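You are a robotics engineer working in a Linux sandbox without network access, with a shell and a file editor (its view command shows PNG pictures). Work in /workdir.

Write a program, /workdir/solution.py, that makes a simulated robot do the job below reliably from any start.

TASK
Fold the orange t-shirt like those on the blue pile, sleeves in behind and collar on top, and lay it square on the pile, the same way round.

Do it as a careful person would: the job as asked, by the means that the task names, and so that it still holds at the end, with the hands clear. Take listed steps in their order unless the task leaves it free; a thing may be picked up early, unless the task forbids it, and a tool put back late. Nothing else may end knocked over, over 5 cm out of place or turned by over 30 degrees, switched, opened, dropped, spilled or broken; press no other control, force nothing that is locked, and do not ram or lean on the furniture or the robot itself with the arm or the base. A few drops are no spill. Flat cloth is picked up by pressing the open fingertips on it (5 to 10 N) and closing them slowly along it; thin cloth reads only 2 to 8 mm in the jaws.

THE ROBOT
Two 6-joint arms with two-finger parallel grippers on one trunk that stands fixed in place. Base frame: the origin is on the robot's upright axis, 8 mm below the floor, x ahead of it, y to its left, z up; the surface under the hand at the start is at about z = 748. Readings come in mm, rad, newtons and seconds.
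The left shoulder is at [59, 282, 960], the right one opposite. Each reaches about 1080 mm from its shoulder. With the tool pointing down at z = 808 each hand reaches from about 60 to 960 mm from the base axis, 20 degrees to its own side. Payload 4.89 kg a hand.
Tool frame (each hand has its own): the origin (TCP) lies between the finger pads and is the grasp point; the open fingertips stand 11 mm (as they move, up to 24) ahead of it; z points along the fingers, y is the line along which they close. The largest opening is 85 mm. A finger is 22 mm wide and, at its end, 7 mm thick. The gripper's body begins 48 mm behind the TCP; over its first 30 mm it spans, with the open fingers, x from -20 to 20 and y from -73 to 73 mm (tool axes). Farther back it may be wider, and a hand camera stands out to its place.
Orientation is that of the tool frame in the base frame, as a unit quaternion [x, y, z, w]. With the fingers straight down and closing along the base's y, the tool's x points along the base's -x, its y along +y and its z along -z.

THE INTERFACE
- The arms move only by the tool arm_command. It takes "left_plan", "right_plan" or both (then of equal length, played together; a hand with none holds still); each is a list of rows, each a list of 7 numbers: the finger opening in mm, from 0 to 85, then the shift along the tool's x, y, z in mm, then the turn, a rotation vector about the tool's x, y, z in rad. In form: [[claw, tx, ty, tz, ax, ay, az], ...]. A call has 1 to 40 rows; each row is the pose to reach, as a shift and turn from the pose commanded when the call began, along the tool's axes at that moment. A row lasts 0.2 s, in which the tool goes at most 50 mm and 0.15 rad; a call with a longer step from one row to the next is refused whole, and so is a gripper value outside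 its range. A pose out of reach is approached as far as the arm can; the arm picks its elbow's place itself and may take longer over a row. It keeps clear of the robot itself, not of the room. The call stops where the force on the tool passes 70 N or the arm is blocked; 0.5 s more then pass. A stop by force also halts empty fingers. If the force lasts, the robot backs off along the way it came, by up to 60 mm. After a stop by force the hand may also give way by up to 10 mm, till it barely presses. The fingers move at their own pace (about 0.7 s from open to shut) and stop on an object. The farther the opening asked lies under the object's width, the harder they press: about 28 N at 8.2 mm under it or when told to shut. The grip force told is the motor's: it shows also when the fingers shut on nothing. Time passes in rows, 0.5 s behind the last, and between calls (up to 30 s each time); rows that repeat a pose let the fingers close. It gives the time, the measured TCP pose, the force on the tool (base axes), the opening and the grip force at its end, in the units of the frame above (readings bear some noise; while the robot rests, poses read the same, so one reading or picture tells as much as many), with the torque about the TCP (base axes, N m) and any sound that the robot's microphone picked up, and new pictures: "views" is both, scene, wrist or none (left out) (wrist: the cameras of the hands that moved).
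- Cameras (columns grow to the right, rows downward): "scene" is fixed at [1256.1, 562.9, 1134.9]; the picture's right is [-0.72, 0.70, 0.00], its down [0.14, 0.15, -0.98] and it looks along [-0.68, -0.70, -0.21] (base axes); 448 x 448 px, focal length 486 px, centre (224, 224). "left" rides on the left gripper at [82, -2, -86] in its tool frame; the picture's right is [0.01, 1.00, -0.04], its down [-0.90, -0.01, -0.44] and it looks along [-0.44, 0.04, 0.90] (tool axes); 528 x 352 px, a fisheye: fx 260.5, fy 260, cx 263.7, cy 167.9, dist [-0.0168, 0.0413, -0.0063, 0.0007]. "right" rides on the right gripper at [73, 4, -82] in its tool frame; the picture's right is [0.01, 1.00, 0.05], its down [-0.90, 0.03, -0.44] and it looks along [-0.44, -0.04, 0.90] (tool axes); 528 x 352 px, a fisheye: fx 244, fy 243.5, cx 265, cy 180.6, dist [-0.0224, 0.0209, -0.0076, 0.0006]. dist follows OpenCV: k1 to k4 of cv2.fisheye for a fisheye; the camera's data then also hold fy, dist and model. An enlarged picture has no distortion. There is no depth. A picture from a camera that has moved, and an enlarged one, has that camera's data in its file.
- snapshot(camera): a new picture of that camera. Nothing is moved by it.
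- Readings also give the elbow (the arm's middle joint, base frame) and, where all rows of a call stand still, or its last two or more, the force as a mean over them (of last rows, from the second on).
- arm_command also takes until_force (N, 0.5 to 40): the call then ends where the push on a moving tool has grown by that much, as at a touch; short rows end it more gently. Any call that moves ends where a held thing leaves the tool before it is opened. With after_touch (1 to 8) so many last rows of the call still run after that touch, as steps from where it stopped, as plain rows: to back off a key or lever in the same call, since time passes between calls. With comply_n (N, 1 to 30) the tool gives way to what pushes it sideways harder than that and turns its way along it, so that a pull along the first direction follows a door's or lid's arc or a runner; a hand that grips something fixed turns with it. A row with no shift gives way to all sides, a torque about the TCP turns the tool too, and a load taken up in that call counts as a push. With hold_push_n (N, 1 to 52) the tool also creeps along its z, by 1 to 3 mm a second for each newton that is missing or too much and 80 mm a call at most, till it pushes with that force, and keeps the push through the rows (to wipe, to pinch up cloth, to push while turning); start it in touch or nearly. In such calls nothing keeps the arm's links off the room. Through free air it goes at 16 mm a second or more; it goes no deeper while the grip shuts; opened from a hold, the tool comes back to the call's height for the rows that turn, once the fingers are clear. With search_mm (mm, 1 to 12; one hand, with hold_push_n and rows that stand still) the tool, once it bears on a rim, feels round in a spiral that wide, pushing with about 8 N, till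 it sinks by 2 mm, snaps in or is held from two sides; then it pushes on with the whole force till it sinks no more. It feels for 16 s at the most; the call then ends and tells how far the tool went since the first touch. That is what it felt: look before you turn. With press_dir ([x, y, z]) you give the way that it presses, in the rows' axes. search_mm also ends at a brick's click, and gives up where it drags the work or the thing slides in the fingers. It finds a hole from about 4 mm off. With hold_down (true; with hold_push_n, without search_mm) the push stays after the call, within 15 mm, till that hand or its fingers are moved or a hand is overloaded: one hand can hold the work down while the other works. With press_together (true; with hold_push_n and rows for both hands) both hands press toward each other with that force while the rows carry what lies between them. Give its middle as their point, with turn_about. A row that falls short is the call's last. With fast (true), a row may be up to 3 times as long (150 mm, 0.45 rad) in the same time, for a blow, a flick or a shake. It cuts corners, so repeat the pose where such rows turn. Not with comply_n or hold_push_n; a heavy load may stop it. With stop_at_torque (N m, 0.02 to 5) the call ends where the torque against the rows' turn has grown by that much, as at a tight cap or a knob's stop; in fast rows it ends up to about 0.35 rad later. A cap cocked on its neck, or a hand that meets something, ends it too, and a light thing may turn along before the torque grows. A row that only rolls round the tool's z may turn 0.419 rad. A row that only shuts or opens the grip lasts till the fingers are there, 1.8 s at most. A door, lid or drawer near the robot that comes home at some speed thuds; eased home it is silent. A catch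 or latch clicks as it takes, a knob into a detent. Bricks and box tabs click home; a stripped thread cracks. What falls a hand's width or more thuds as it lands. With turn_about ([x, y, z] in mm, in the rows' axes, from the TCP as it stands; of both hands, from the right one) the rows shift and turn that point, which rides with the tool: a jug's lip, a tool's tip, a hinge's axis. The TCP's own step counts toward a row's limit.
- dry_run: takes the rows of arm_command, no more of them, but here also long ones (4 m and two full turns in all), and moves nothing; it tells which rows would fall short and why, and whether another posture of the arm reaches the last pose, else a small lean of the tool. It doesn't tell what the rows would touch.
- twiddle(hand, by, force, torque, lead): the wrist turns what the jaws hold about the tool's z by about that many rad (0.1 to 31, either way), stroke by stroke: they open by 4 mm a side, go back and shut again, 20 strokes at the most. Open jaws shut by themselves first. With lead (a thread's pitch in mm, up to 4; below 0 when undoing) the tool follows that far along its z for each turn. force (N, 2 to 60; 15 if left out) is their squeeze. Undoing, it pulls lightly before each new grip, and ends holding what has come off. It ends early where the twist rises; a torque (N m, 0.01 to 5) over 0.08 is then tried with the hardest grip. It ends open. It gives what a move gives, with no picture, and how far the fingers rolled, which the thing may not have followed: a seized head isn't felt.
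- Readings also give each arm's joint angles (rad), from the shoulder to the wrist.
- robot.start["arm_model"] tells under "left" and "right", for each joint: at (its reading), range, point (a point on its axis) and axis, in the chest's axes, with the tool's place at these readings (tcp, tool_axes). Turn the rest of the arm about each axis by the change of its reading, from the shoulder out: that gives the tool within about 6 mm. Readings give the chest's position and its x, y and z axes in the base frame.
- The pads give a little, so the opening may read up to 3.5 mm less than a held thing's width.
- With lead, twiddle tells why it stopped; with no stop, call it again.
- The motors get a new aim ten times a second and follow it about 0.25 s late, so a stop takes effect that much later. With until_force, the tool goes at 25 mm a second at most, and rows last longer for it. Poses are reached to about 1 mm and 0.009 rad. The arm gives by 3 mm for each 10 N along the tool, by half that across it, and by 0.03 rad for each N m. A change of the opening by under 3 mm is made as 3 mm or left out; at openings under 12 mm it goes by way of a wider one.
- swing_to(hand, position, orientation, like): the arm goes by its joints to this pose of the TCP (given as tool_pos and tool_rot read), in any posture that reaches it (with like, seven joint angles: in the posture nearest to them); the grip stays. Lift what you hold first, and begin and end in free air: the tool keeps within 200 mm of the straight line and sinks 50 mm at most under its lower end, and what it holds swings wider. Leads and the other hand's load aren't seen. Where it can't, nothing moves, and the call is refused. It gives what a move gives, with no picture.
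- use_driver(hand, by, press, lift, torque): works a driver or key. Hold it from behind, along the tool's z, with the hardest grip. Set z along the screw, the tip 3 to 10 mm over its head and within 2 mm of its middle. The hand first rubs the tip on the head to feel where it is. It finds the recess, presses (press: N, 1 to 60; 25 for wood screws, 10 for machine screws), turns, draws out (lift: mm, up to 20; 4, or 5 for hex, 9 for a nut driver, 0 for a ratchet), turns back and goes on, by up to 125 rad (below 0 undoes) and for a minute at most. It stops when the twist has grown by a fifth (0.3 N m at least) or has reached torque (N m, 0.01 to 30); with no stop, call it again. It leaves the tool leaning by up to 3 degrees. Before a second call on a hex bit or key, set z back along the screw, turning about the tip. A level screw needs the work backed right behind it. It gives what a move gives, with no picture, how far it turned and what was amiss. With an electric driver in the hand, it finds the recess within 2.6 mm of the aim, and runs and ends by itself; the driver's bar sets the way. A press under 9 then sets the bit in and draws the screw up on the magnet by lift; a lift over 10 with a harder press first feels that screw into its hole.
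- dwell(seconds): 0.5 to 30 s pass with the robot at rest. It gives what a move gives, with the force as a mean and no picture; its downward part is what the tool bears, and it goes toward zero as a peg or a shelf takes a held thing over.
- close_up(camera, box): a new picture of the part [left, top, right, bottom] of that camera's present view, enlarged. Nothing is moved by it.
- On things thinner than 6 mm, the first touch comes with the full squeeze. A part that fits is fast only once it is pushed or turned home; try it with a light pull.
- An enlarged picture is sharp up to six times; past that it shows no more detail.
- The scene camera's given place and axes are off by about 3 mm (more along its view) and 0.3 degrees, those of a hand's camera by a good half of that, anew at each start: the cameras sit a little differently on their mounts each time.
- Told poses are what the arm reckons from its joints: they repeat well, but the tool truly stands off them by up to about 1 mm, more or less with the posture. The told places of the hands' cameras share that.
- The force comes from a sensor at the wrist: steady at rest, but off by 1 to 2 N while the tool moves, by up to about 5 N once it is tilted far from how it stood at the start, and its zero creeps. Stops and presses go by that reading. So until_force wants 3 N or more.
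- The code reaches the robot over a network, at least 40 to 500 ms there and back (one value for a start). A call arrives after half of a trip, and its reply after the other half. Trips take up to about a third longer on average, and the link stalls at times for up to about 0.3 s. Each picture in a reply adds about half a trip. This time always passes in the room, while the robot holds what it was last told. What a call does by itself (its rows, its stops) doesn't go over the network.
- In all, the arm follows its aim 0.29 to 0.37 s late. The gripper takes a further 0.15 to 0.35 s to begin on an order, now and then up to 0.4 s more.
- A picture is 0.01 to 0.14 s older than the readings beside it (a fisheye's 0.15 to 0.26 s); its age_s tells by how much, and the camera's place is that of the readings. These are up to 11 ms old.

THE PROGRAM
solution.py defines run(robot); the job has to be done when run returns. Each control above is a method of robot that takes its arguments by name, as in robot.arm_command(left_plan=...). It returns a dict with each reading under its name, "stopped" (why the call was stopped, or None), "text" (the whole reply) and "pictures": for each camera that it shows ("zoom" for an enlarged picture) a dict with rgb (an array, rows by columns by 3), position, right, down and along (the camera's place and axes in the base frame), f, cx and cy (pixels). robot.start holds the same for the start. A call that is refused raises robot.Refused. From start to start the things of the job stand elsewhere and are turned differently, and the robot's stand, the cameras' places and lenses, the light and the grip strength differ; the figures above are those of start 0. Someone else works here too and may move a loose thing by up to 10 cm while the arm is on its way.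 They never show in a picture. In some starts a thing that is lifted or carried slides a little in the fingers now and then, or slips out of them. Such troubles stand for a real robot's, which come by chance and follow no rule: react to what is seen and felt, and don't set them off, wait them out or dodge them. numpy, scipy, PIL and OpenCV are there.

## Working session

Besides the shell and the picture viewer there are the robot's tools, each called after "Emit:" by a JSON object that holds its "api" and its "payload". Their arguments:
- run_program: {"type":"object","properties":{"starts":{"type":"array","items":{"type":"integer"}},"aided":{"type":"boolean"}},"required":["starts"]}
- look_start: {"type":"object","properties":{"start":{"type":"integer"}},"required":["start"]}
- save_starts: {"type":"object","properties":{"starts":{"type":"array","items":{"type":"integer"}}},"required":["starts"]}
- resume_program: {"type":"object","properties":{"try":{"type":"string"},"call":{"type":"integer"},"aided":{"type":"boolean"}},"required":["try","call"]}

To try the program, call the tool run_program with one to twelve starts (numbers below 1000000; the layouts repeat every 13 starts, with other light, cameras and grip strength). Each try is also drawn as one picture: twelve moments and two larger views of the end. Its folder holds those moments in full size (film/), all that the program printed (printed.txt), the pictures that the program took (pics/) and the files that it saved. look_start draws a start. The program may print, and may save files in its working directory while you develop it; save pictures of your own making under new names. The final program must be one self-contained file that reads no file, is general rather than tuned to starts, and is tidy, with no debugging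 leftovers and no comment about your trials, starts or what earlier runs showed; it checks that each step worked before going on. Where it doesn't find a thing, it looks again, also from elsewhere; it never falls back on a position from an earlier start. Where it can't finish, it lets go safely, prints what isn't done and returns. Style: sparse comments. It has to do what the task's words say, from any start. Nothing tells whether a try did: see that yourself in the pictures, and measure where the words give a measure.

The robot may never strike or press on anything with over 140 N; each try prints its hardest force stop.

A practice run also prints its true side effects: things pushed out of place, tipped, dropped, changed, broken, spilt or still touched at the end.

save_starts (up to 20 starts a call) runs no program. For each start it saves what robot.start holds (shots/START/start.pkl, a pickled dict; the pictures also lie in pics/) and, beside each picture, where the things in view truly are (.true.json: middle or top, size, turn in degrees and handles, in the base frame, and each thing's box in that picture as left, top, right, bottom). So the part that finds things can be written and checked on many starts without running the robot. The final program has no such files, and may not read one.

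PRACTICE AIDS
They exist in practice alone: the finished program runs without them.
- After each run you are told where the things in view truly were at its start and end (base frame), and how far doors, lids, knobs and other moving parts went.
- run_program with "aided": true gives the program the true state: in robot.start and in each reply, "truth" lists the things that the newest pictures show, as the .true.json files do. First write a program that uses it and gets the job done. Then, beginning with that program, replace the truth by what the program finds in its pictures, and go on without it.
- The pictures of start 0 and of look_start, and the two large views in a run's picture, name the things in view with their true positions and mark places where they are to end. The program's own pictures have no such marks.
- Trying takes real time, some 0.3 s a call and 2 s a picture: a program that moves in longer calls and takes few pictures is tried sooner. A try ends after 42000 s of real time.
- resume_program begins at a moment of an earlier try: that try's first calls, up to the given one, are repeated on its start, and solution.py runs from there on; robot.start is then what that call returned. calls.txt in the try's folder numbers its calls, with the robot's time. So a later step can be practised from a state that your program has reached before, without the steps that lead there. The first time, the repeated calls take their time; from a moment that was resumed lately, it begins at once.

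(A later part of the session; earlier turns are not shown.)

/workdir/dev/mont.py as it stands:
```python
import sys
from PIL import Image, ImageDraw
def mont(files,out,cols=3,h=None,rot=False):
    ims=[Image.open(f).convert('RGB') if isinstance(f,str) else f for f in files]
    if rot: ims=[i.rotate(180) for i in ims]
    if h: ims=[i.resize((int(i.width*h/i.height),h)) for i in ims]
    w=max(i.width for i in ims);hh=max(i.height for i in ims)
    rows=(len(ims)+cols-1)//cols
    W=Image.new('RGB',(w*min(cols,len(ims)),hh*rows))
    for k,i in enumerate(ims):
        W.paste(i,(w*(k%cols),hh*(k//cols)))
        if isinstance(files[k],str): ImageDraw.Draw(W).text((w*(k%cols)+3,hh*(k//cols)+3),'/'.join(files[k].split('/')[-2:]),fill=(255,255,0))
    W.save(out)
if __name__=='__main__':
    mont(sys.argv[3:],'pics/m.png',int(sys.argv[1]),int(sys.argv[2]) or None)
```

```bash
cd /workdir && cat src/g_cloth.py
```

```text
# ---------------------------------------------------------------- handling cloth

HOVER, HANG, PINCH, JAWS, INSET, BITE = 100.0, 480.0, 0.5, 26.0, 12.0, 45.0
CLIMB = ((320, 40), (200, 95), (120, 115), (70, 112), (30, 78), (8, 38), (0, 16))  # (way to go, height over the pile)
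LEVEL = np.zeros(2)  # the dip of a hand that bears on both fingertips
HANGING = (-4.0, 8.0)  # how the length and width of a folded shirt change as it hangs from its side
SAG = 0.10  # by this angle a folded shirt that hangs from its side sags toward its collar


def at(spots, height, **more):
    return {**{h: Aim(xyz(p, height)) for h, p in spots.items()}, **more}


def shifted(leg, shifts, share=1.0):
    return {k: aim._replace(tip=aim.tip + share * shifts[k]) if k in shifts else aim for k, aim in leg.items()}


def raised(leg, by):
    return shifted(leg, dict.fromkeys(HANDS, UP), by)


def arc(start, end, height, drag=0.0):
    """The path of an edge that is turned over from start to end; in rising it draws the cloth back by drag."""
    t = np.pi * np.array([[0.31 if drag else 0.25], [0.38], [0.5], [0.62], [0.75], [0.88], [1.0]])
    span, back = end - start, drag * unit(start - end)
    bow = np.c_[start + back + span * (1 - np.cos(t)) / 2, np.maximum(height * t / np.pi, 0.41 * norm(span) * np.sin(t))]
    return np.vstack([xyz(start, PINCH), xyz(start + 0.04 * span + 0.3 * back, 0.15 * norm(span)), bow])


class Hands:
    def __init__(self, arms, bench):
        self.arms, self.bench, self.hanging, self.pulls = arms, bench, False, 0

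    def approaches(self, spots, inward, opening=JAWS, dip=0.12, slack=np.pi / 2, height=PINCH):
        """Ways to set open jaws on the spots, if possible so that they close across the cloth's edge."""
        arms, choices = self.arms, []
        for h, p in spots.items():
            ahead = arms.ahead(h, p)
            choices.append([])
            for square in bearing(inward[h]) + np.array([0.5, -0.5]) * np.pi:
                aims = [(Aim(xyz(p, height), ahead + wrap(square + off - ahead), opening, None, dip * inward[h]), off)
                        for off in np.linspace(-slack, slack, 9)]
                choices[-1].append(min(aims, key=lambda item: arms.cost(h, item[0]) + 2 * item[1] ** 2)[0])
        idle = {h: arms.rest(h) for h in HANDS if h not in spots}
        return [[{**{h: Aim(a.tip + HOVER * UP, a.yaw, opening) for h, a in zip(spots, aims)}, **idle},
                 {h: a._replace(tip=a.tip + 28 * UP) for h, a in zip(spots, aims)},
                 {**dict(zip(spots, aims)), "step": 7}] for aims in itertools.product(*choices)]

    def touch(self, hand):
        """Lowers the hand till it bears on the cloth, and tells the height."""
        now = self.arms.now(hand)
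        self.arms.move({**{h: self.arms.now(h) for h in HANDS}, hand: now._replace(tip=xyz(now.tip, -4.0 - now.claw / 8))},
                       step=4.0, until_force=3.5, tolerance=30)
        return self.arms.now(hand).tip[2]

    def jaws(self, hands, opening):
        self.arms.move({h: self.arms.now(h)._replace(claw=opening if h in hands else None) for h in HANDS}, tolerance=30)

    def pinch(self, legs, least=1.0):
        """Plays the approach with which the legs begin and shuts the jaws, anew if they hold too little."""
        arms, hands = self.arms, [h for h in HANDS if h in legs[1]]
        self.pulls = 0
        arms.move(*legs[:3], then=legs[3:])
        self.jaws(hands, 0.0)
        for h in hands:
            if arms.opening(h) <= least:
                still, dip = {k: arms.now(k) for k in HANDS}, legs[2][h].dip
                tip, yaw, _, lean, _ = still[h]
                wider = legs[0][h].claw + 12
                tries = [[{**still, h: Aim(tip + xyz(8 * k * unit(dip), z + 1.5 * k), yaw, wider, lean - 0.6 * k * dip),
                           "rows": 4} for z in (20, -2.5)] for k in (1.0, 0.5, 0.0)]
                arms.move(*next((again for again in tries if arms.plan(again)[1] < 8), tries[-1]), tolerance=20)
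                self.jaws([h], 0.0)
        return all(arms.holds(h) for h in hands)

    def check(self, hands):
        for h in hands:
            if not self.arms.holds(h):
                raise Setback(f"the {h} hand holds no cloth")

    def let_go(self, wipes, opening=JAWS, steady=()):
        """Opens, and strokes the pinched edge flat along the wipes."""
        arms = self.arms
        ends, still = {h: arms.now(h).tip + xyz(wipes[h], 0.0) for h in wipes}, {h: arms.now(h) for h in steady}
        self.jaws(wipes, opening)
        arms.move({**still, **{h: Aim(p) for h, p in ends.items()}, "step": 10},
                  {**still, **{h: Aim(p + 90 * UP) for h, p in ends.items()}}, tolerance=30)

    def reach(self, tracks):
        """The reach that is to spare when each hand takes one of the two tracks."""
        return max(min(self.arms.spare(h, t).min() for h, t in zip(hands, tracks)) for hands in (HANDS, HANDS[::-1]))

    def plan_fold(self, paths, **pinch):
        """The legs that pinch where the two paths begin and follow them."""
        ways = []
        for hands in (HANDS, HANDS[::-1]):
            tracks = dict(zip(hands, paths))
            if min(self.arms.spare(h, path).min() for h, path in tracks.items()) > 0:
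                spots = {h: path[0, :2] for h, path in tracks.items()}
                carry = [{**{h: Aim(p) for h, p in zip(hands, points)}, "step": 22} for points in zip(*paths)]
                inward = {h: unit((path[-1] - path[-3])[:2]) for h, path in tracks.items()}
                ways += [down + carry[1:] for down in self.approaches(spots, inward, **pinch)]
        return self.arms.easiest(ways)

    def fold(self, legs, wipe, least, doubled=0.0, drift=lambda: np.zeros(2)):
        """Plays a planned fold, following the drift of the cloth below. False if it had to be taken back."""
        arms = self.arms
        onward = {h: unit((legs[-1][h].tip - legs[-3][h].tip)[:2]) for h in HANDS}
        if not self.pinch(legs, least):
            self.let_go({h: 0 * onward[h] for h in HANDS})
            return False
        # A second pinch, one with fingers that point outward, or one that doubles the cloth takes it farther in.
        deeper = {h: (arms.now(h).tip - legs[2][h].tip)[:2] @ onward[h]
                  + 80 * np.clip(-0.1 - arms.now(h).lean @ onward[h], 0, 0.3)
                  + doubled * np.clip(arms.opening(h) - 2.8, -0.5, 0.5) for h in HANDS}
        arms.move(*legs[3:7], then=legs[7:])
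        if not all(arms.holds(h) for h in HANDS):
            behind = [leg for leg in (legs[4], legs[3]) if all(leg[h].tip[2] < arms.now(h).tip[2] for h in HANDS)]
            arms.move(*behind, raised(legs[2], 10.0), tolerance=30)
            self.let_go({h: -wipe * onward[h] for h in HANDS})
            return False
        shift = drift()
        farther = shift @ onward["left"]
        if farther > 5 and arms.plan([shifted(leg, dict.fromkeys(HANDS, xyz(shift, 0))) for leg in legs[7:]])[1] > 3:
            pull = xyz(-(farther + 5) * onward["left"], 0.0)
            arms.move(shifted(legs[4], dict.fromkeys(HANDS, pull)), legs[6], then=legs[7:])
            shift = drift()
        shifts = {h: xyz(shift - deeper[h] * onward[h], 0.0) for h in HANDS}
        descent = [shifted(leg, shifts, share) for share, leg in zip((0.5, 0.9, 1, 1), legs[7:])]
        if not arms.move(*descent, tolerance=30):
            arms.move(descent[-1], tolerance=30)
        self.let_go({h: wipe * onward[h] for h in HANDS})
        return True

    def plan_slide(self, spots, before, after, opening=JAWS):
        """Ways to press open fingertips on the spots and slide the cloth from one frame to the other."""
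        turn = after.angle - before.angle
        frames = [Frame(before.origin + k * (after.origin - before.origin), before.angle + k * turn)
                  for k in np.linspace(0, 1, 2 + int(abs(turn) / 0.25))[1:]]
        across = {h: towards(self.arms.ahead(h, p) + (np.pi - turn) / 2) for h, p in spots.items()}
        return [down + [{**{h: Aim(xyz(f.place(before.own(p)), PINCH), down[0][h].yaw + f.angle - before.angle, dip=LEVEL)
                            for h, p in spots.items()}, "step": 18} for f in frames]
                for down in self.approaches(spots, across, opening, dip=0.0)]

    def plan_stretch(self, spots, by):
        """The legs that press on two spots and stroke them apart."""
        ways = []
        for hands in (HANDS, HANDS[::-1]):
            pair = dict(zip(hands, spots))
            outward = {h: unit(p - pair[OTHER[h]]) for h, p in pair.items()}
            stroke = {**{h: Aim(xyz(p + by / 2 * outward[h], PINCH), dip=LEVEL) for h, p in pair.items()}, "step": 6}
            ways += [down + [stroke] for down in self.approaches(pair, {h: left_of(outward[h]) for h in HANDS}, 50.0, 0.0)]
        return self.arms.easiest(ways)

    def slide(self, legs, thickness=0.0):
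        arms = self.arms
        hands = [h for h in HANDS if h in legs[1]]
        arms.move(legs[0], raised(legs[1], thickness), then=legs[2:])
        heights = {h: self.touch(h) - 2.0 for h in hands}
        arms.move(*({**leg, **{h: leg[h]._replace(tip=xyz(leg[h].tip, heights[h])) for h in hands}} for leg in legs[2:]),
                  {h: Aim(xyz(legs[-1][h].tip, HOVER + 20)) for h in hands})

    def pat(self, frame, spots, floor=0.0):
        """Presses the cloth flat with open fingertips at the spots (along, across, height) of the frame."""
        arms = self.arms
        tips = [xyz(frame.place(spot[:2]), floor + spot[2]) for spot in spots]
        ways = [down[:1] + [{h: Aim(tip + z * UP), "step": step} for tip in tips for z, step in ((50, 45), (0, 12), (50, 30))]
                + [{h: Aim(tips[-1] + HOVER * UP)}] for h in HANDS
                for down in self.approaches({h: tips[0][:2]}, {h: left_of(towards(frame.angle))}, 45.0, 0.0, height=floor + 8)]
        legs = arms.easiest(ways)
        if legs:
            arms.move(*legs)

    def tuck(self, frame, pushes, floor):
        """Pushes cloth in with the flat of the shut fingers, and pats it down."""
        arms, bench = self.arms, self.bench
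        pushes = pushes[bench.grid.sample(bench.skyline[RADII[3]], frame.place(pushes[:, 0]), 0) <= floor]
        if not len(pushes):
            return
        start, end = frame.place(pushes[0])
        path = [(xyz(p, floor + 3), step) for a, b in frame.place(pushes) for p, step in ((a, 15), (b, 5), (a, 12))]
        ways = [[*down[:2], *({h: down[2][h]._replace(tip=p), "step": step} for p, step in path),
                 at({h: path[-1][0]}, floor + HOVER)] for h in HANDS for dip in (0.0, -0.25, -0.45)
                for down in self.approaches({h: start}, {h: unit(end - start)}, 0.0, dip, 0.3, floor + 3)]
        legs = arms.easiest(ways)
        if legs:
            arms.move(*legs)
            self.pat(frame, [(a, np.copysign(42, b), 14) for a, b in pushes[::2, 1]], floor)

    def abreast(self, u, height, width, **more):
        """Both hands astride the lane; u may differ between them."""
        u, width = np.broadcast_to(u, 2), min(width, self.bench.lane_width - 100)
        half = np.sqrt(width ** 2 - (u[0] - u[1]) ** 2) / 2
        return at({h: [u[k], self.bench.lane + SIDE[h] * half] for k, h in enumerate(HANDS)}, height, **more)

    def plan_hold(self, grips, inward):
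        """The legs that pinch the two grips and hang the shirt up by them."""
        line = grips["left"] - grips["right"]
        turn = wrap(np.pi / 2 - bearing(line))
        top = self.abreast(40.0, HANG, max(norm(line) - 30, 150.0), step=36)
        return self.arms.easiest([down + [{**top, **{h: top[h]._replace(yaw=down[0][h].yaw + turn) for h in HANDS}}]
                                  for down in self.approaches(grips, inward)])

    def hold_up(self, legs, widest):
        """Lifts the shirt and draws it taut between the hands; tells how far apart they are to stay."""
        arms = self.arms
        self.pinch(legs)
        self.check(HANDS)
        self.hanging = True
        arms.move(*legs[3:])
        self.check(HANDS)
        apart = self.abreast(40.0, HANG, widest, step=3)
        slack = arms.move({**apart, **{h: apart[h]._replace(lean=arms.now(h).lean) for h in HANDS}},
                          until_force=3.5, tolerance=40)
        width = norm(arms.now("left").tip - arms.now("right").tip) - (0 if slack else 14)
        arms.move(self.abreast(30.0, HANG, width))
        self.check(HANDS)
        return width

    def lay_out(self, width, goal):
        """Draws the hanging shirt over the bench's edge, which smooths it, till the hands are at u = goal."""
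        arms, lane = self.arms, self.bench.lane
        us = np.arange(goal, 100.0, -5.0)
        far = np.array([us[np.argmax(arms.spare(h, np.c_[us, 0 * us + lane + SIDE[h] * width / 2]) > 22)] for h in HANDS])
        far = np.minimum(far, far.min() + np.clip(2 * (goal - far.min() - 140), 0, 0.4 * width))
        arms.move(self.abreast(-80.0, HANG - 60, width), self.abreast(-80.0, 100.0, width),
                  self.abreast(50.0, 40.0, width, step=30), self.abreast(far.min() - 20, 30.0, width, step=30),
                  self.abreast(far, 12.0, width, step=20))
        self.check(HANDS)
        self.hanging = False
        long = HANDS[int(arms.spare("right", [goal, lane]) > arms.spare("left", [goal, lane]))]
        rest, overhangs = goal - far.mean(), goal - far.mean() > 150
        wipe = np.array([16.0, 0.0])
        self.let_go({h: wipe for h in ([long] if overhangs else HANDS)})
        if rest > 30:
            spot = np.array([far.mean() - 45, lane])
            idle = {} if overhangs else {OTHER[long]: arms.rest(OTHER[long])}
            ways = [[{long: Aim(xyz(spot, HOVER), arms.ahead(long, spot) + turn, 50.0), **idle},
                     {long: Aim(xyz(spot, 30.0), dip=LEVEL)}, {long: Aim(xyz(spot + [rest, 0], 0.0), dip=LEVEL), "step": 20}]
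                    for turn in (0.0, -0.4, 0.4, -0.8, 0.8)]
            *down, tow = arms.easiest(ways) or ways[0]
            arms.move(*down, then=[tow], tolerance=30)
            height = self.touch(long) - 2.0
            arms.move({long: arms.now(long)._replace(tip=xyz(spot, height))}, tolerance=30)
            if overhangs:
                self.let_go({OTHER[long]: wipe}, steady=[long])
            arms.move(raised(tow, height), at({long: tow[long].tip}, HOVER), tolerance=30)

    def single_pulls(self, sight, least):
        """Pulls by one hand, which the cloth trails: the spots pressed, the cloth's frames, and the effort."""
        spread = norm(sight.cloth - sight.middle).mean() ** 2
        for spot in (sight.snap(p, 35.0) for p in sight.outline[::22]):
            for off in (0.0, -0.3, 0.3, -0.6, 0.6):
                way, angle = turned(unit(spot - sight.middle), off), 0.0
                creasing = max(1.0, np.ptp(sight.outline @ left_of(way)) / 230) ** 2
                for length in range(25, 200, 25):
                    arm = turned(spot - sight.middle, angle)
                    angle += 25 * left_of(arm) @ way / (spread + arm @ arm)
                    after = Frame(spot + length * way, angle)
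                    hand = max(HANDS, key=lambda h: self.arms.spare(h, [spot, after.origin]).min())
                    if length >= least:
                        yield [{hand: spot}], Frame(spot, 0.0), after, creasing * (0.1 * length + 15 * abs(off))

    def double_pulls(self, sight, least):
        """The same for both hands, at two places along the leading edge."""
        inner = sight.cloth[sight.inside(sight.cloth) > 30]
        for way in towards(np.arange(16) * np.pi / 8):
            across = (inner - sight.middle) @ left_of(way)
            ends = [[inner[np.argmax(inner @ way - 4 * abs(across - k * end))] for k in (0.7, 0.5, 0.3)]
                    for end in (across.max(), across.min())]
            pairs = sorted(itertools.product(*ends), key=lambda pair: -norm(pair[0] - pair[1]))
            spots = [dict(zip(hands, pair)) for pair in pairs for hands in (HANDS, HANDS[::-1]) if norm(pair[0] - pair[1]) > 150]
            for length, bend in itertools.product(range(least, 200, 25), (0.0, -1.0, 1.0)):
                after = Frame(sight.middle + length * way, bend * length / 800)
                yield spots, Frame(sight.middle, 0.0), after, (0.1 + 0.05 * abs(bend)) * length

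    def plan_pull(self, sight, frame, lack, *tests):
        """The legs that pull the shirt over free bench to where its frame lacks least and passes the first test it can."""
        arms, bench, rim, options = self.arms, self.bench, sight.outline[::8], []
        room = min(8.0, bench.grid.sample(bench.room, rim).min())
        least = 25 * (1 + self.pulls % 3)
        for choices, before, after, effort in itertools.chain(self.single_pulls(sight, least), self.double_pulls(sight, least)):
            def carried(p):
                return after.place(before.own(p))

            moved = carried(rim)
            if bench.grid.sample(bench.room, moved).min() < room or moved[:, 0].min() < -20 or moved[:, 0].max() > 570:
                continue
            choices = [spots for spots in choices
                       if all(min(p[0], carried(p)[0]) > 25 and arms.spare(h, [p, carried(p)]).min() > 20
                              for h, p in spots.items())]
            if choices:
                goal = Frame(carried(frame.origin), frame.angle + after.angle)
                options.append((lack(goal) + effort, goal, choices[:4], before, after))
        options = sorted(options, key=lambda option: option[0])[:30]
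        for test, (_, goal, choices, before, after) in itertools.product(tests, options):
            for spots in choices if test(goal) else ():
                legs = arms.easiest(self.plan_slide(spots, before, after, 50.0))
                if legs:
                    self.pulls += 1
                    return legs
        return None

    def bring(self, sight, frame, lack, *tests, thickness=0.0):
        legs = self.plan_pull(sight, frame, lack, *tests, lambda goal: True)
        if legs is None:
            self.pulls += 1
            raise Setback("the shirt cannot be pulled into reach")
        self.slide(legs, thickness)

    def swivel(self, sight, angle):
        """Turns the spread shirt on the bench under both hands, as much of the angle as one stroke allows."""
        before = Frame(sight.middle, 0.0)
        rim = [sight.snap(sight.middle + 150 * towards(a), 45.0) for a in np.arange(12) * np.pi / 6]
        for most in (1.1, 0.8, 0.5):
            after = Frame(np.array([235.0, self.bench.lane]), np.clip(angle, -most, most))
            pairs = [(rim[k], rim[(k + n) % 12]) for k in range(12) for n in (4, 6, 8)]
            pairs = [dict(zip(HANDS, pair)) for pair in sorted(pairs, key=lambda pair: -norm(pair[0] - pair[1]))]
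            for spots in pairs:
                if all(self.arms.spare(h, [p, after.place(before.own(p))]).min() > 25 for h, p in spots.items()):
                    legs = self.arms.easiest(self.plan_slide(spots, before, after))
                    if legs:
                        return self.slide(legs)
        raise Setback("the shirt cannot be turned")

    def plan_stack(self, packet, edge, bite):
        """The legs that draw the folded shirt up on the pile by that place of its edge: steeply, so as not to push the pile."""
        pile, side = self.bench.pile, np.sign(edge[1])
        spot, goal = packet.place(edge - [0, side * (bite / 2 - 4)]), pile.place(edge - [0, side * (bite - 14)])
        angle = pile.angle + SAG * side
        inward, back = (-side * left_of(towards(a)) for a in (packet.angle, angle))
        ways = []
        for h in HANDS:
            downs = self.approaches({h: spot}, {h: inward}, bite + 8, 11 / (bite + 8), 0.0, PINCH - (bite - 33) / 6)
            for (hover, *down), pitch, roll in itertools.product(downs, np.arange(-0.15, 0.7, 0.15), (-0.2, 0, 0.25, 0.45)):
                down = [{**leg, h: leg[h]._replace(lean=pitch * towards(packet.angle) + leg[h].dip)} for leg in down]
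                climb = [Aim(xyz(goal + d * back, pile.height + z), hover[h].yaw + wrap(angle - packet.angle),
                             lean=pitch * towards(angle) - roll * (1 - d / CLIMB[0][0]) * back)
                         for d, z in CLIMB if d < (spot - goal) @ back]
                ways.append([hover, *down, *({h: aim, "step": 16} for aim in climb)])
        return self.arms.easiest(ways)

    def sweep(self, hand, inward):
        """Shuts the jaws while the inner finger stays in its place, so that it pins the layers and does not drag them."""
        still = {h: self.arms.now(h) for h in HANDS}
        start = still[hand]
        way = xyz((start.claw / 2 - 4) * inward, PINCH - start.tip[2])
        claws = [*np.linspace(start.claw, 14, round(start.claw / 10))[1:], 0.0, 0.0]
        self.arms.move(*({**still, hand: start._replace(tip=start.tip + share * way, claw=claw)}
                         for share, claw in zip(np.linspace(0.04, 1, len(claws)), claws)), tolerance=30)
        self.jaws([hand], 0.0)

    def stack(self, legs, least):
        """Plays the planned legs, but sets the edge down again if the jaws hold less than the least thickness."""
        arms, hand = self.arms, next(h for h in HANDS if h in legs[1])
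        inward, wipe = unit(legs[2][hand].dip), 0.6 * legs[2][hand].claw - 13
        arms.move(*legs[:3], then=legs[3:])
        self.sweep(hand, inward)
        shut = {hand: arms.now(hand), "step": 12}
        way = [shut, raised(shut, 35.0), *legs[3:]]
        for done, upto in ((1, 2), (2, len(way) - 5), (len(way) - 5, len(way))):
            if arms.opening(hand) < least:
                arms.move(*way[:done][::-1], tolerance=30)
                self.let_go({hand: -wipe * inward}, 40.0)
                raise Setback("the pinch has missed some of the layers")
            arms.move(*way[done:upto], then=way[upto:], tolerance=20)
        self.check([hand])
        self.let_go({hand: wipe * unit((legs[-1][hand].tip - legs[-3][hand].tip)[:2])}, 40.0)

    def pick_up(self, sight, floor):
        """Pinches the shirt at a far corner, so that it falls open when it is lifted."""
        arms, inner = self.arms, sight.cloth[sight.inside(sight.cloth) > 26]
        hand = max(HANDS, key=lambda h: arms.spare(h, sight.middle))
        spot = inner[np.argmax(inner @ [1, 0.6 * SIDE[OTHER[hand]]] + 3 * np.minimum(arms.spare(hand, inner) - 40, 0))]
        legs = arms.easiest(self.approaches({hand: spot}, {hand: towards(np.pi)}, 40.0, 0.0, height=floor + 25))
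        if legs is None:
            raise Setback("the shirt is out of reach")
        arms.move(*legs[:2], then=legs[2:])
        height = self.touch(hand) - 2.0
        arms.move({hand: arms.now(hand)._replace(tip=xyz(spot, height))}, tolerance=30)
        self.jaws([hand], 0.0)
        self.check([hand])
        self.hanging = True

    def put_down(self):
        """Lays what the hands still hold along the front of the bench, and lets go."""
        arms, lane = self.arms, self.bench.lane
        tips = {h: arms.now(h).tip for h in HANDS}
        holding = [h for h in HANDS if self.hanging and arms.holds(h)]
        if len(holding) == 1:
            h, = holding
            arms.move({k: Aim(xyz(tips[k], max(tips[k][2], 330.0))) for k in HANDS}, tolerance=40)
            arms.move({**at({h: [130, lane]}, 560.0), OTHER[h]: arms.rest(OTHER[h])},
                      *(at({h: [130, lane + SIDE[h] * v]}, z, step=30) for v, z in ((-190, 540), (160, 90), (185, 15))),
                      tolerance=40)
        elif holding:
            width = norm(tips["left"] - tips["right"])
            arms.move(self.abreast(40.0, HANG, width), self.abreast(150.0, 20.0, width), tolerance=40)
        self.hanging = False
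        low = [h for h in HANDS if arms.claw[h] == 0 or arms.now(h).tip[2] < 60]
        if low:
            self.let_go({h: np.zeros(2) for h in low}, 40.0)
```

```bash
cd /workdir && cat src/e_shirt.py src/f_eyes.py
```

```text
# ---------------------------------------------------------------- the shirt

# Half the outline of a flat t-shirt: (toward the collar, to the side) from between the collar's tips.
LENGTH, BODY = 438.0, 158.0
PROFILE = np.array([(-13, 0), (-12, 30), (0, 49), (-46, 135), (-112, 235), (-188, 197), (-176, BODY), (-LENGTH, BODY)])
PATTERN = resample(np.vstack([PROFILE, PROFILE[:0:-1] * [1, -1]]), 3.0)
HEM, WAIST = PATTERN[:, 0] < 2 - LENGTH, PATTERN[:, 0] < -240
SHOULDERS = (PATTERN[:, 0] > -60) & (abs(PATTERN[:, 1]) > 55)
TRUNK = np.array([(a, b) for a in np.linspace(25 - LENGTH, -65, 12) for b in (-132, -66, 0, 66, 132)])


def normals(loop, reach=3):
    return -left_of(unit(np.roll(loop, -reach, 0) - np.roll(loop, reach, 0)))


def filled(grid, loop):
    corners = np.round((loop - grid.low) / grid.cell)[:, ::-1].astype(np.int32)
    return cv2.fillPoly(np.zeros(grid.shape, np.uint8), [corners], 1) > 0


def cloth_mask(rgb, seen):
    """The orange patch in a raster of 1 mm, with its washed-out highlights."""
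    tint = blur(warmth(rgb), 1.2)
    core = patch(tint, seen, 1.0, 0.5)
    away = ndimage.distance_transform_edt(~core)
    bare = seen & (away > 14)
    if not core.any() or not bare.any():
        return core
    usual = np.median(tint[bare & (away < 60)])
    bare &= abs(tint - usual) < 0.12
    red, _, blue = np.moveaxis(blur(rgb, 1.2), -1, 0)
    possible = seen & (away < 120) & (blue < max(blue.max(), 245) - 6)
    washed = possible & (red > 249) & (tint > 1.3 * max(usual, 0) + 0.012)
    for reach in (70, 45, 25):
        ground = (blur(tint * bare, reach) + 1e-3 * usual) / (blur(bare, reach) + 1e-3)
        bare &= tint < ground + 0.025
    tint = (tint - ground) * possible
    bright = min(np.median(red[core]), 225)
    faintest = np.where(red > 0.85 * bright, 0.06, 0.17)
    mask = (tint > np.maximum(faintest, 0.45 * ndimage.maximum_filter(tint, 11))) & (away < 40)
    glare = ndimage.binary_erosion(tint > 0.04, iterations=2) & (red > bright)
    glare = ndimage.binary_dilation(ndimage.binary_opening(glare & ~core, iterations=3), iterations=2)
    washed = ndimage.binary_opening(washed, iterations=5)
    mask = ndimage.binary_opening(ndimage.binary_closing(mask | core | glare | washed, iterations=4), iterations=2)
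    return largest(blur(ndimage.binary_propagation(core, mask=mask), 2) > 0.5)


class Frame(namedtuple("Frame", "origin angle")):
    def own(self, points):
        return turned(points - self.origin, -self.angle)

    def place(self, points):
        return turned(np.asarray(points, float), self.angle) + self.origin


class Sight:
    """The shirt's silhouette on the bench; glare may hide more of it where it is blind."""

    def __init__(self, grid, mask, views=(), blind=False):
        self.grid, self.views, self.blind = grid, views, blind
        self.trace(mask)

    def trace(self, mask):
        grid = self.grid
        self.mask, self.depth, self.outline = mask, grid.depth(mask), grid.outline(mask)
        self.normals = normals(self.outline)
        self.cut = self.outline[:, 0] < 11
        self.tree = cKDTree(np.c_[self.outline, 22 * self.normals][~self.cut])
        self.cloth = grid.points[::8, ::8][mask[::8, ::8]]
        self.middle, self.area = self.cloth.mean(0), mask.sum() * grid.cell ** 2

    def complete(self, expected):
        """Adds the part of the expected region that glare hides."""
        if (self.blind & expected & ~self.mask).sum() > 400:
            self.trace(largest(ndimage.binary_closing(self.mask | (self.blind & expected), iterations=4)))

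    def trunk(self, frame, half=0.0, sides=()):
        """The region below the shoulders of a shirt whose given sides are folded in to that half width."""
        a, b = np.moveaxis(frame.own(self.grid.points), -1, 0)
        return (a > 6 - LENGTH) & (a < -65) & (abs(b) < np.where(np.isin(np.sign(b), sides), half - 3, BODY - 12))

    def inside(self, points):
        return self.grid.sample(self.depth, points)

    def snap(self, point, inset):
        """The nearest place that lies so far inside the outline."""
        ring = self.grid.points[abs(self.depth - min(inset, self.depth.max())) < 0.8]
        return ring[norm(ring - point).argmin()]

    def nearest(self, frame, points, facing):
        """For points of a pattern, how far the like-facing outline is, and where."""
        apart, index = self.tree.query(np.c_[frame.place(points), 22 * turned(facing, frame.angle)])
        return apart, self.tree.data[index, :2]

    def align(self, frame, points, facing):
        for slack in (20, 14, 10, 8, 7, 7):
            apart, seen = self.nearest(frame, points, facing)
            placed, way = frame.place(points), turned(facing, frame.angle)
            pivot = placed.mean(0)
            terms = np.c_[way, (left_of(placed - pivot) * way).sum(1) / 100]
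            weighted = terms.T / (1 + (apart / slack) ** 2) ** 2
            du, dv, turn = np.linalg.solve(weighted @ terms + np.eye(3), weighted @ ((seen - placed) * way).sum(1))
            frame = Frame(pivot + [du, dv] + turned(frame.origin - pivot, turn / 100), wrap(frame.angle + turn / 100))
        return frame

    def fit(self, pattern, leeway=np.pi):
        """Where the pattern shares the most outline with the silhouette, its collar about toward the robot."""
        facing, sheet = normals(pattern), Grid((-700, -500), (300, 500), 5.0)
        beyond = -sheet.depth(filled(sheet, pattern))
        seen, seen_facing = self.outline[~self.cut][::3], self.normals[~self.cut][::3]
        guesses = []
        for angle in np.pi + np.arange(-leeway, leeway, 0.105):
            i, j = np.nonzero(seen_facing @ turned(facing[::3], angle).T > 0.95)
            origins = seen[i] - turned(pattern[::3], angle)[j]
            votes, us, vs = np.histogram2d(*origins.T, bins=[np.arange(c - 700, c + 700, 10) for c in self.middle])
            votes = blur(votes, 1.0)
            for k, m in np.argwhere((votes == ndimage.maximum_filter(votes, 7)) & (votes > 0.7 * votes.max())):
                guesses.append((votes[k, m], us[k] + 5, vs[m] + 5, angle))

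        def merit(frame):
            shared = 3 * np.exp(-(self.nearest(frame, pattern, facing)[0] / 10) ** 2).sum()
            return shared - self.area * np.clip(sheet.sample(beyond, frame.own(self.cloth)) / 20, 0, 1).mean() / 60

        frames = [self.align(Frame(np.array([u, v]), angle), pattern[::2], facing[::2])
                  for _, u, v, angle in sorted(guesses)[-40:]]
        return max(frames, key=merit)

    def match(self, frame, part=slice(None)):
        """The share of that part of the flat shirt's outline which the silhouette follows."""
        points, facing = PATTERN[part], normals(PATTERN)[part]
        return np.mean(self.nearest(self.align(frame, points, facing), points, facing)[0] < 12)

    def extent(self, frame, start, way):
        """How far the cloth reaches along a line in the frame."""
        steps = np.arange(300.0)
        return np.argmax(self.inside(frame.place(np.array(start) + steps[:, None] * np.array(way))) < 0) - 0.5

    def edges(self, frame, stations):
        """How far the cloth reaches to either side of the frame's axis at these places along it."""
        return {side: np.array([self.extent(frame, (a, 0), (0, side)) for a in stations]) for side in (1, -1)}

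    def hem(self, frame):
        """The middle of the hem's edge, in the frame."""
        a = 90 - LENGTH - np.median([self.extent(frame, (90 - LENGTH, b), (-1, 0)) for b in range(-60, 61, 20)])
        edges = self.edges(frame, a + np.array([30, 45, 60]))
        return np.array([a, np.median(edges[1] - edges[-1]) / 2])

    def collar(self, frame, width):
        """The middle of the collar's edge, found by fitting that much of the shirt's top near the frame."""
        top = ~WAIST & (abs(PATTERN[:, 1]) < width / 2)
        edge = PATTERN[top], normals(PATTERN)[top]
        fits = [self.align(Frame(frame.place([0, b]), frame.angle), *edge) for b in range(-30, 31, 10)]
        return min(fits, key=lambda fit: np.minimum(self.nearest(fit, *edge)[0], 15).mean()).place([-15, 0])

    def spine(self, half, sides):
        """The frame that runs from the hem to the collar of a shirt whose sides are folded in to that half width."""
        beyond = np.max([-half + 0 * PATTERN[:, 1], *(side * PATTERN[:, 1] - half for side in sides)], 0)
        frame = self.fit(resample(PATTERN[beyond < 0], 3.0), 1.0)
        self.complete(self.trunk(frame, half, sides))
        collar = frame.place([-15, 0]) if self.cut.sum() > 22 else self.collar(frame, 220)
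        hem = self.hem(frame)
        if len(sides) == 1:
            hem[1] = sides[0] * (np.median(self.edges(frame, hem[0] + np.array([30, 60, 90]))[sides[0]]) - half)
        along = unit(collar - frame.place(hem))
        return Frame(collar + 15 * along, bearing(along))

    def neckline(self, frame):
        """How plainly a front neckline shows below the collar: the step in brightness that runs all round it."""
        fan = towards(np.pi + np.linspace(-1.25, 1.25, 36))[:, None] * np.arange(14.0, 70.0)[:, None]
        points = frame.place(fan + [-30, 0])
        steps = []
        for rgb, _ in self.views:
            light = blur(np.log(self.grid.sample(rgb[..., 1], points) + 10), 1.0)
            rise = (light[:, 4:] - light[:, :-4]) * (self.inside(points) > 5)[:, 4:]
            steps.append(np.percentile(abs(rise).max(1), 30))
        return np.mean(steps)

    def oblong(self, angle):
        """The rectangle round the folded shirt, whose collar points about along the angle."""
        angle += wrap(fit_oblong(self.outline, 0.0).angle - angle, np.pi / 2)
        p = turned(self.outline, -angle)
        return Oblong(turned((p.max(0) + p.min(0)) / 2, angle), angle, np.ptp(p, axis=0), 0.0)

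    def packet(self, angle):
        """The same, with what glare hides of it added to the silhouette."""
        packet, points = self.oblong(angle), self.grid.points
        self.complete((packet.inside(points) > 5) & (packet.own(points)[..., 0] < packet.size[0] / 2 - 22))
        return self.oblong(angle)

    def flaws(self, pile, change=(0.0, 0.0)):
        """What keeps the folded shirt from being like those on the pile, and by how many mm, once its size has changed."""
        packet = self.packet(pile.angle)
        outline, facing = packet.own(self.outline), turned(self.normals, -packet.angle)
        collar = self.collar(Frame(packet.place([packet.size[0] / 2, 0]), packet.angle), 150)
        jut = max((outline @ way).max() - np.median((outline @ way)[facing @ way > 0.7]) for way in ((0, 1), (0, -1), (-1, 0)))
        excess = packet.size + change - pile.size
        checks = {"it is too small": -excess.min() - 15, "it is too large": excess.max() - 25,
                  "it is not square": 200 * (0.84 - self.area / packet.size.prod()), "something sticks out": jut - 15,
                  "its collar is off the middle": abs(packet.own(collar)[1]) - 22}
        return {flaw: by for flaw, by in checks.items() if by > 0}

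    def tucks(self, oblong):
        """For each side on which the folded shirt sticks out, the pushes (start, end) that bring it in line."""
        outline, facing, pushes = oblong.own(self.outline), turned(self.normals, -oblong.angle), []
        for side in (1, -1):
            out = side * outline[:, 1]
            line = min(np.percentile(out[side * facing[:, 1] > 0.7], 35), oblong.size[1] / 2 + 4)
            if out.max() > line + 12:
                span = outline[out > line + 6, 0]
                stations = np.linspace(span.min(), span.max(), 3 + 2 * int(np.ptp(span) / 26))[1::2]
                pushes.append(np.array([[(a, side * (out.max() + 22)), (a, side * (line - 6))] for a in stations]))
        return pushes

    def tips(self):
        """The two ends of the silhouette, the one farther from the bench's edge first."""
        apart = norm(self.outline[:, None] - self.outline)
        ends = self.outline[list(np.unravel_index(apart.argmax(), apart.shape))]
        return ends[np.argsort(-ends[:, 0])]

    def sleeve(self):
        """The corner next to the deepest notch, which is taken for an armpit, and the point farthest from it."""
        corners = np.sort(ConvexHull(self.outline).vertices)
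        best, cuff = 25.0, None
        for a, b in zip(corners, [*corners[1:], corners[0] + len(self.outline)]):
            bay = self.outline.take(range(a, b + 1), 0, mode="wrap")
            depth = (bay - bay[0]) @ left_of(unit(bay[-1] - bay[0]))
            if depth.max() > best:
                best, cuff = depth.max(), bay[0 if 2 * depth.argmax() < len(bay) else -1]
        return None if cuff is None else np.array([cuff, self.outline[norm(self.outline - cuff).argmax()]])

    def near_corners(self):
        return self.outline[(self.outline @ towards(np.pi + np.array([-0.8, 0.8])).T).argmax(0)]


class Eyes:
    def __init__(self, robot, arms, bench):
        self.robot, self.arms, self.bench = robot, arms, bench
        self.posts, self.blue = {}, None

    def picture(self, hand, wide=None, points=None):
        """A hand camera's picture or, given its wide one, an enlargement that holds the points."""
        if wide is None:
            pic = self.robot.snapshot(camera=hand)["pictures"][hand]
        else:
            px = project(wide, self.bench.world(points))
            frame = np.array(wide["rgb"].shape[1::-1])
            half = np.clip(np.ptp(px, axis=0).max() / 2 + 10, 30, frame.min() / 2)
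            middle = np.clip((px.max(0) + px.min(0)) / 2, half, frame - half)
            box = [int(round(c)) for c in (*(middle - half), *(middle + half))]
            pic = self.robot.close_up(camera=hand, box=box)["pictures"]["zoom"]
        tcp, rot = self.arms.measured(hand)
        return {**pic, "tcp": tcp, "axes": rot.as_matrix(), "opening": self.arms.opening(hand)}

    def post(self, hand, wish, far):
        """The reachable place nearest to the wish from which the camera sees the bench as far as u = far."""
        shifts = np.array(list(itertools.product(range(-360, 121, 30), range(-300, 301, 50), [0])), float)
        for tip in wish + shifts[np.argsort(norm(shifts))]:
            pitch = 0.0
            for _ in range(4):
                eye = tip[[0, 2]] + turned(np.array([-80.0, 108.0]), pitch)
                pitch = max(0.0, np.arctan2(far - eye[0], eye[1]) - 0.53)
            if self.arms.shape(hand, tip, 0.0, [pitch, 0.0])[1] == 0:
                return Aim(tip, 0.0, 85.0, np.array([pitch, 0.0]))
        raise Setback("there is no place to look from")

    def overview(self, grid):
        pics = [self.picture(h) for h in HANDS]
        return pics, [self.bench.from_above(pic, grid, 0.0) for pic in pics]

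    def patches(self, views, sign):
        """The orange (sign 1) or blue (sign -1) patch in each view."""
        grid = self.bench.grid
        top = (grid.points[..., 0] > 8) & (grid.points[..., 0] < 560)
        return [patch(sign * blur(warmth(rgb), 1), seen & top, grid.cell, 0.3 - 0.1 * sign) for rgb, seen in views]

    def common(self, masks):
        both = np.all(masks, 0)
        mask = both if both.sum() * self.bench.grid.cell ** 2 > 8000 else max(masks, key=np.sum)
        return mask if mask.sum() * self.bench.grid.cell ** 2 > 8000 else None

    def find_bench(self):
        arms, bench, grid = self.arms, self.bench, self.bench.grid
        floor = Grid((250, -700), (1150, 700), 2.5)
        arms.move({h: Aim(xyz(arms.now(h).tip, max(arms.now(h).tip[2], 330.0))) for h in HANDS}, tolerance=40)
        for x, pitch, yaw in ((500, 0.25, 0.0), (440, 0.1, 0.4), (520, 0.4, -0.4)):
            bench.origin, bench.angle = np.array([0.0, 0.0, bench.origin[2]]), 0.0
            arms.move({h: Aim(np.array([x, 160 * SIDE[h], 540.0]), yaw, 85.0, pitch * towards(yaw)) for h in HANDS},
                      tolerance=40)
            pics, views = self.overview(floor)
            edge = find_edge(views, floor)
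            if edge is None:
                continue
            bench.origin, bench.angle = xyz(edge[1] * towards(edge[0]), bench.origin[2]), edge[0]
            views = [bench.from_above(pic, grid, 25.0) for pic in pics]
            shirt, pile = (self.common(self.patches(views, sign)) for sign in (1, -1))
            if shirt is not None and pile is not None:
                break
        else:
            raise Setback("the bench with the orange shirt and the blue pile is not to be seen")
        shift = np.array([0.0, grid.points[shirt][:, 1].mean()])
        bench.origin = bench.world(xyz(shift, 0.0))
        bench.pile = fit_oblong(grid.outline(pile) - shift, 55.0)
        bench.end = bench.pile.middle[1] + 243 * np.sign(bench.pile.middle[1])
        self.posts = {h: self.post(h, np.array([40.0, 150 * SIDE[h], 530.0]), 560) for h in HANDS}
        self.feel_bench(self.scan()[1])
        arms.move(self.posts)
        edge = find_edge(self.overview(grid)[1], grid)
        if edge and abs(edge[1]) < 40:
            bench.origin, bench.angle = bench.world(xyz(edge[1] * towards(edge[0]), 0.0)), bench.angle + edge[0]
        self.look_at_pile()
        self.feel_pile()
        self.look_at_pile()

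    def feel(self, hand, spot, high, low):
        arms, yaw = self.arms, self.arms.ahead(hand, spot)
        arms.move({hand: Aim(xyz(spot, high + 90), yaw, 0.0), OTHER[hand]: arms.rest(OTHER[hand])},
                  {hand: Aim(xyz(spot, high))})
        if arms.move({hand: Aim(xyz(spot, low), lean=arms.now(hand).lean)}, step=2.5, tolerance=60, until_force=3.0):
            raise Setback("nothing was felt under the hand")
        height = arms.now(hand).tip[2]
        arms.move({hand: Aim(xyz(spot, high + 110))})
        return height

    def feel_bench(self, shirt):
        arms, bench, grid = self.arms, self.bench, self.bench.grid
        bare = np.minimum.reduce([bench.room - 20, -grid.depth(shirt), 1.5 * grid.points[..., 0]])
        heights = {}
        for h in HANDS:
            merit = np.minimum(bare, 70) + 0.3 * np.minimum(arms.spare(h, grid.points), 140) - 0.05 * norm(grid.points)
            heights[h] = self.feel(h, grid.points.reshape(-1, 2)[merit.argmax()], 35.0, -50.0)
        mean = np.mean(list(heights.values()))
        bench.origin = bench.origin + mean * UP
        arms.bias = {h: heights[h] - mean for h in HANDS}
        self.posts = {h: self.post(h, np.array([40.0, 150 * SIDE[h], 530.0]), 560) for h in HANDS}

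    def pile_hand(self):
        return max(HANDS, key=lambda h: self.arms.spare(h, self.bench.pile.place([90, 0])))

    def feel_pile(self):
        bench = self.bench
        bench.pile = bench.pile._replace(height=self.feel(self.pile_hand(), bench.pile.middle, 110.0, 5.0))

    def scan(self):
        """Looks from both posts, brings the map of the bench up to date and finds the orange patch."""
        bench, grid = self.bench, self.bench.grid
        self.arms.move(self.posts, tolerance=25)
        pics, views = self.overview(grid)
        oranges, blues = self.patches(views, 1), self.patches(views, -1)
        if self.common(oranges) is None:
            raise Setback("the orange shirt is not to be seen on the bench")
        clear = (grid.depth(np.any(oranges + blues, 0)) < -22) & (grid.points[..., 0] > 14)
        clear &= ndimage.binary_erosion(views[0][1] & views[1][1], iterations=5)
        found = [find_clutter(rgb, clear, grid.cell) for rgb, _ in views]
        bench.clutter = np.where(clear, ndimage.binary_opening(np.all(found, 0), iterations=6), bench.clutter)
        bench.map_obstacles()
        return pics, np.any(oranges, 0)

    def look(self, height=5.0):
        bench = self.bench
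        pics, rough = self.scan()
        rim = bench.grid.outline(bench.grid.depth(rough) > -70)
        grid = Grid((-10, rim[:, 1].mean() - 400), (610, rim[:, 1].mean() + 400), 1.0)
        self.robot.dwell(seconds=2.5)  # lets the exposure follow
        return self.silhouette(grid, [bench.from_above(self.picture(h, wide, xyz(rim, 0.0)), grid, height)
                                      for h, wide in zip(HANDS, pics)])

    def glance(self, middle):
        """What the cameras see of the cloth round that place from where the hands are at work."""
        grid = Grid(middle - 190, middle + 190, 1.0)
        self.robot.dwell(seconds=2.0)
        return self.silhouette(grid, [self.bench.from_above(self.picture(h), grid, 6.0) for h in HANDS])

    @staticmethod
    def silhouette(grid, views):
        depth, glare, vivid = 0.0, np.any([seen for _, seen in views], 0), False
        for rgb, seen in views:
            mask = cloth_mask(rgb, seen & (grid.points[..., 0] > 6))
            blinded = ~mask & (blur(rgb.min(-1), 2) > 243)
            depth = depth + seen * np.where(blinded, 0.15, 1.0) * np.clip(grid.depth(mask), -30, 30)
            red = blur(rgb[..., 0], 2) * seen
            glare &= ~seen | (red > max(np.percentile(red, 99) - 15, 200))
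            vivid |= mask & (blur(warmth(rgb), 2) > 0.18)
        mask = largest(depth > 0)
        bays = grid.depth(grid.depth(mask) > -50) > 51
        mask = largest(mask | (bays & glare))
        if mask.sum() < 8000:
            raise Setback("the orange shirt is not to be seen")
        return Sight(grid, mask, views, glare & (grid.depth(vivid) < -18))

    def view_pile(self, lift):
        pile, hand = self.bench.pile, self.pile_hand()
        self.arms.move({hand: self.post(hand, xyz(pile.middle + [10, 0], 400.0), pile.middle[0] + 230),
                        OTHER[hand]: self.arms.rest(OTHER[hand])})
        grid = Grid(pile.middle - 260, pile.middle + 260, 1.0)
        self.robot.dwell(seconds=1.5)
        return grid, *self.bench.from_above(self.picture(hand), grid, pile.height + lift)

    def look_on_pile(self):
        """The shirt on the pile, and whether the pile has left its place below it."""
        grid, rgb, seen = self.view_pile(18.0)
        sight = self.silhouette(grid, [(rgb, seen)])
        blue = seen & (blur(warmth(rgb), 2) < self.blue) & (grid.points[..., 0] > 0)
        return sight, largest(blue & (self.bench.pile.inside(grid.points) < -28)).sum() > 1500

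    def look_at_pile(self):
        bench = self.bench
        for _ in range(3):
            grid, rgb, seen = self.view_pile(-5.0)
            mask = patch(-blur(warmth(rgb), 1), seen & (grid.points[..., 0] > 0), grid.cell, 0.5)
            if mask.sum() < 8000:
                raise Setback("the blue pile is not to be seen")
            self.blue = np.percentile(blur(warmth(rgb), 2)[mask], 90)
            before, bench.pile = bench.pile, fit_oblong(grid.outline(mask), bench.pile.height)
            bench.map_obstacles()
            if norm(bench.pile.middle - before.middle) < 35:
                break
```

```bash
cd /workdir && ls runs/051_start2013 runs/051_start2013/film | head -120 | tr '\n' ' '; cat dev/sh.py; cat dev/ends.py
```

```text
runs/051_start2013: bench.pkl calls.txt film film.png look012.pkl look016.pkl look020.pkl look024.pkl look028.pkl look032.pkl look038.pkl look043.pkl p001_left.pkl p002_right.pkl p003_left.pkl p004_right.pkl p005_left.pkl p006_right.pkl p007_right.pkl p008_right.pkl p009_left.pkl p010_right.pkl p011_left_z.pkl p012_right_z.pkl p013_left.pkl p014_right.pkl p015_left_z.pkl p016_right_z.pkl p017_left.pkl p018_right.pkl p019_left_z.pkl p020_right_z.pkl p021_left.pkl p022_right.pkl p023_left_z.pkl p024_right_z.pkl p025_left.pkl p026_right.pkl p027_left_z.pkl p028_right_z.pkl p029_left.pkl p030_right.pkl p031_left_z.pkl p032_right_z.pkl p033_left.pkl p034_right.pkl p035_left.pkl p036_right.pkl p037_left_z.pkl p038_right_z.pkl p039_right.pkl p040_left.pkl p041_right.pkl p042_left_z.pkl p043_right_z.pkl p044_right.pkl p045_right.pkl pics printed.txt solution.py  runs/051_start2013/film: 00_0s.png 01_23s.png 02_51s.png 03_73s.png 04_92s.png 05_130s.png 06_159s.png 07_200s.png 08_239s.png 09_287s.png 10_368s.png 11_422s.png import sys,glob
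from PIL import Image, ImageDraw
sys.path.insert(0,'/workdir/dev')
from mont import mont
ims=[]
for p in sys.argv[3:]:
    for f in sorted(glob.glob('/workdir/runs/'+p)):
        i=Image.open(f).convert('RGB'); h=int(sys.argv[2]); i=i.resize((i.width*h//i.height,h),Image.LANCZOS)
        ImageDraw.Draw(i).text((3,2),f[14:-4].replace('_start','/'),fill=(255,255,0)); ims.append(i)
mont(ims,'/workdir/pics/m.png',int(sys.argv[1]))
import pickle,glob,sys,numpy as np
for pat in sys.argv[1].split(','):
  for r in sorted(glob.glob('/workdir/runs/'+pat)):
    fs=sorted(glob.glob(r+'/p*.pkl'))
    if not fs or not glob.glob(r+'/final.png'): continue
    d=pickle.load(open(fs[-1],'rb'))
    o=[t for t in d['truth'] if t['name'].startswith('orange')]
    if not o: continue
    o=o[0]; b=max((t for t in d['truth'] if 'blue' in t['name']),key=lambda t:t['centre'][2])
    a=np.radians(b['yaw']+90); R=np.array([[np.cos(a),np.sin(a)],[-np.sin(a),np.cos(a)]])
    f=lambda p:(np.array(p)[...,:2]-b['centre'][:2])@R.T
    n=f(o['neck']); h=f(o['own_corners'][:2]); c=f(o['corners'])
    print(r[-12:],'size',b['size'][:2],'neck',n.round(),'z',o['neck'][2]-b['foot_top_z'][1],'hem',h.round().astype(int).tolist(),'over',round(n[0]+13-h[:,0].mean()),'ctr',f(o['centre']).round(),'corners',c.round().astype(int).tolist(),'top',o['top_z']-b['foot_top_z'][1], o['lies_open'])
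```

View /workdir/runs/051_start2013/film.png

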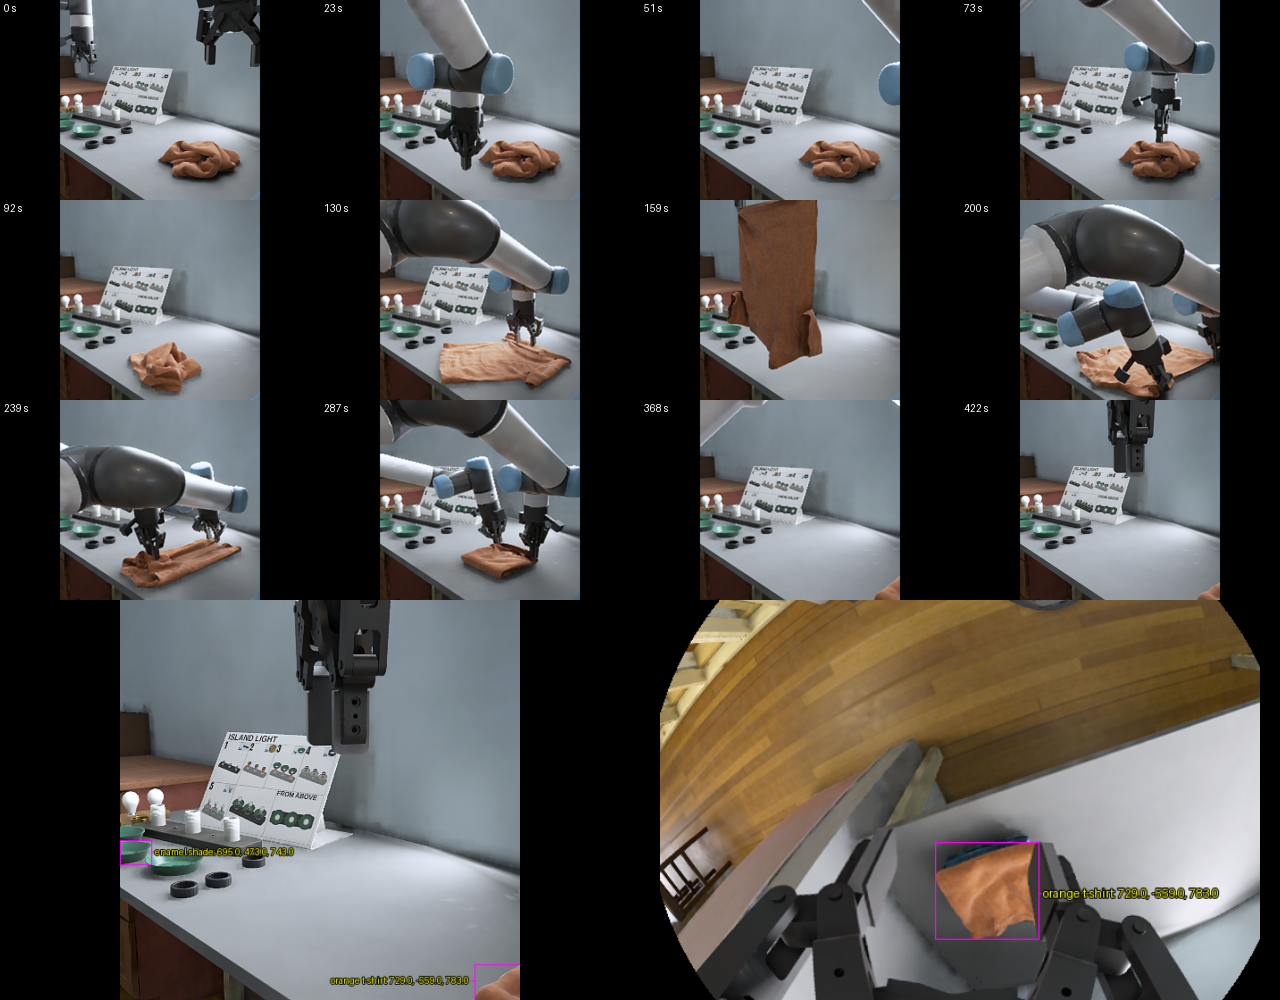

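```bash
cd /workdir && cat > dev/endviews.py <<'E'
import sys,glob
from PIL import Image, ImageDraw
sys.path.insert(0,'/workdir/dev')
from mont import mont
ims=[]
for pat in sys.argv[2:]:
  for f in sorted(glob.glob('/workdir/runs/'+pat+'/film.png')):
    i=Image.open(f).convert('RGB').crop((120,600,1260,1000))
    ImageDraw.Draw(i).text((3,2),f[14:-9],fill=(255,255,0)); ims.append(i)
mont(ims,'/workdir/pics/m.png',int(sys.argv[1]))
E
python3 dev/endviews.py 1 051_start2008 051_start2012 051_start2006 && cat runs/051_start2008/printed.txt | tail -5
```

```text
Not quite done: the folded shirt lies on the pile, but it is too large.
```

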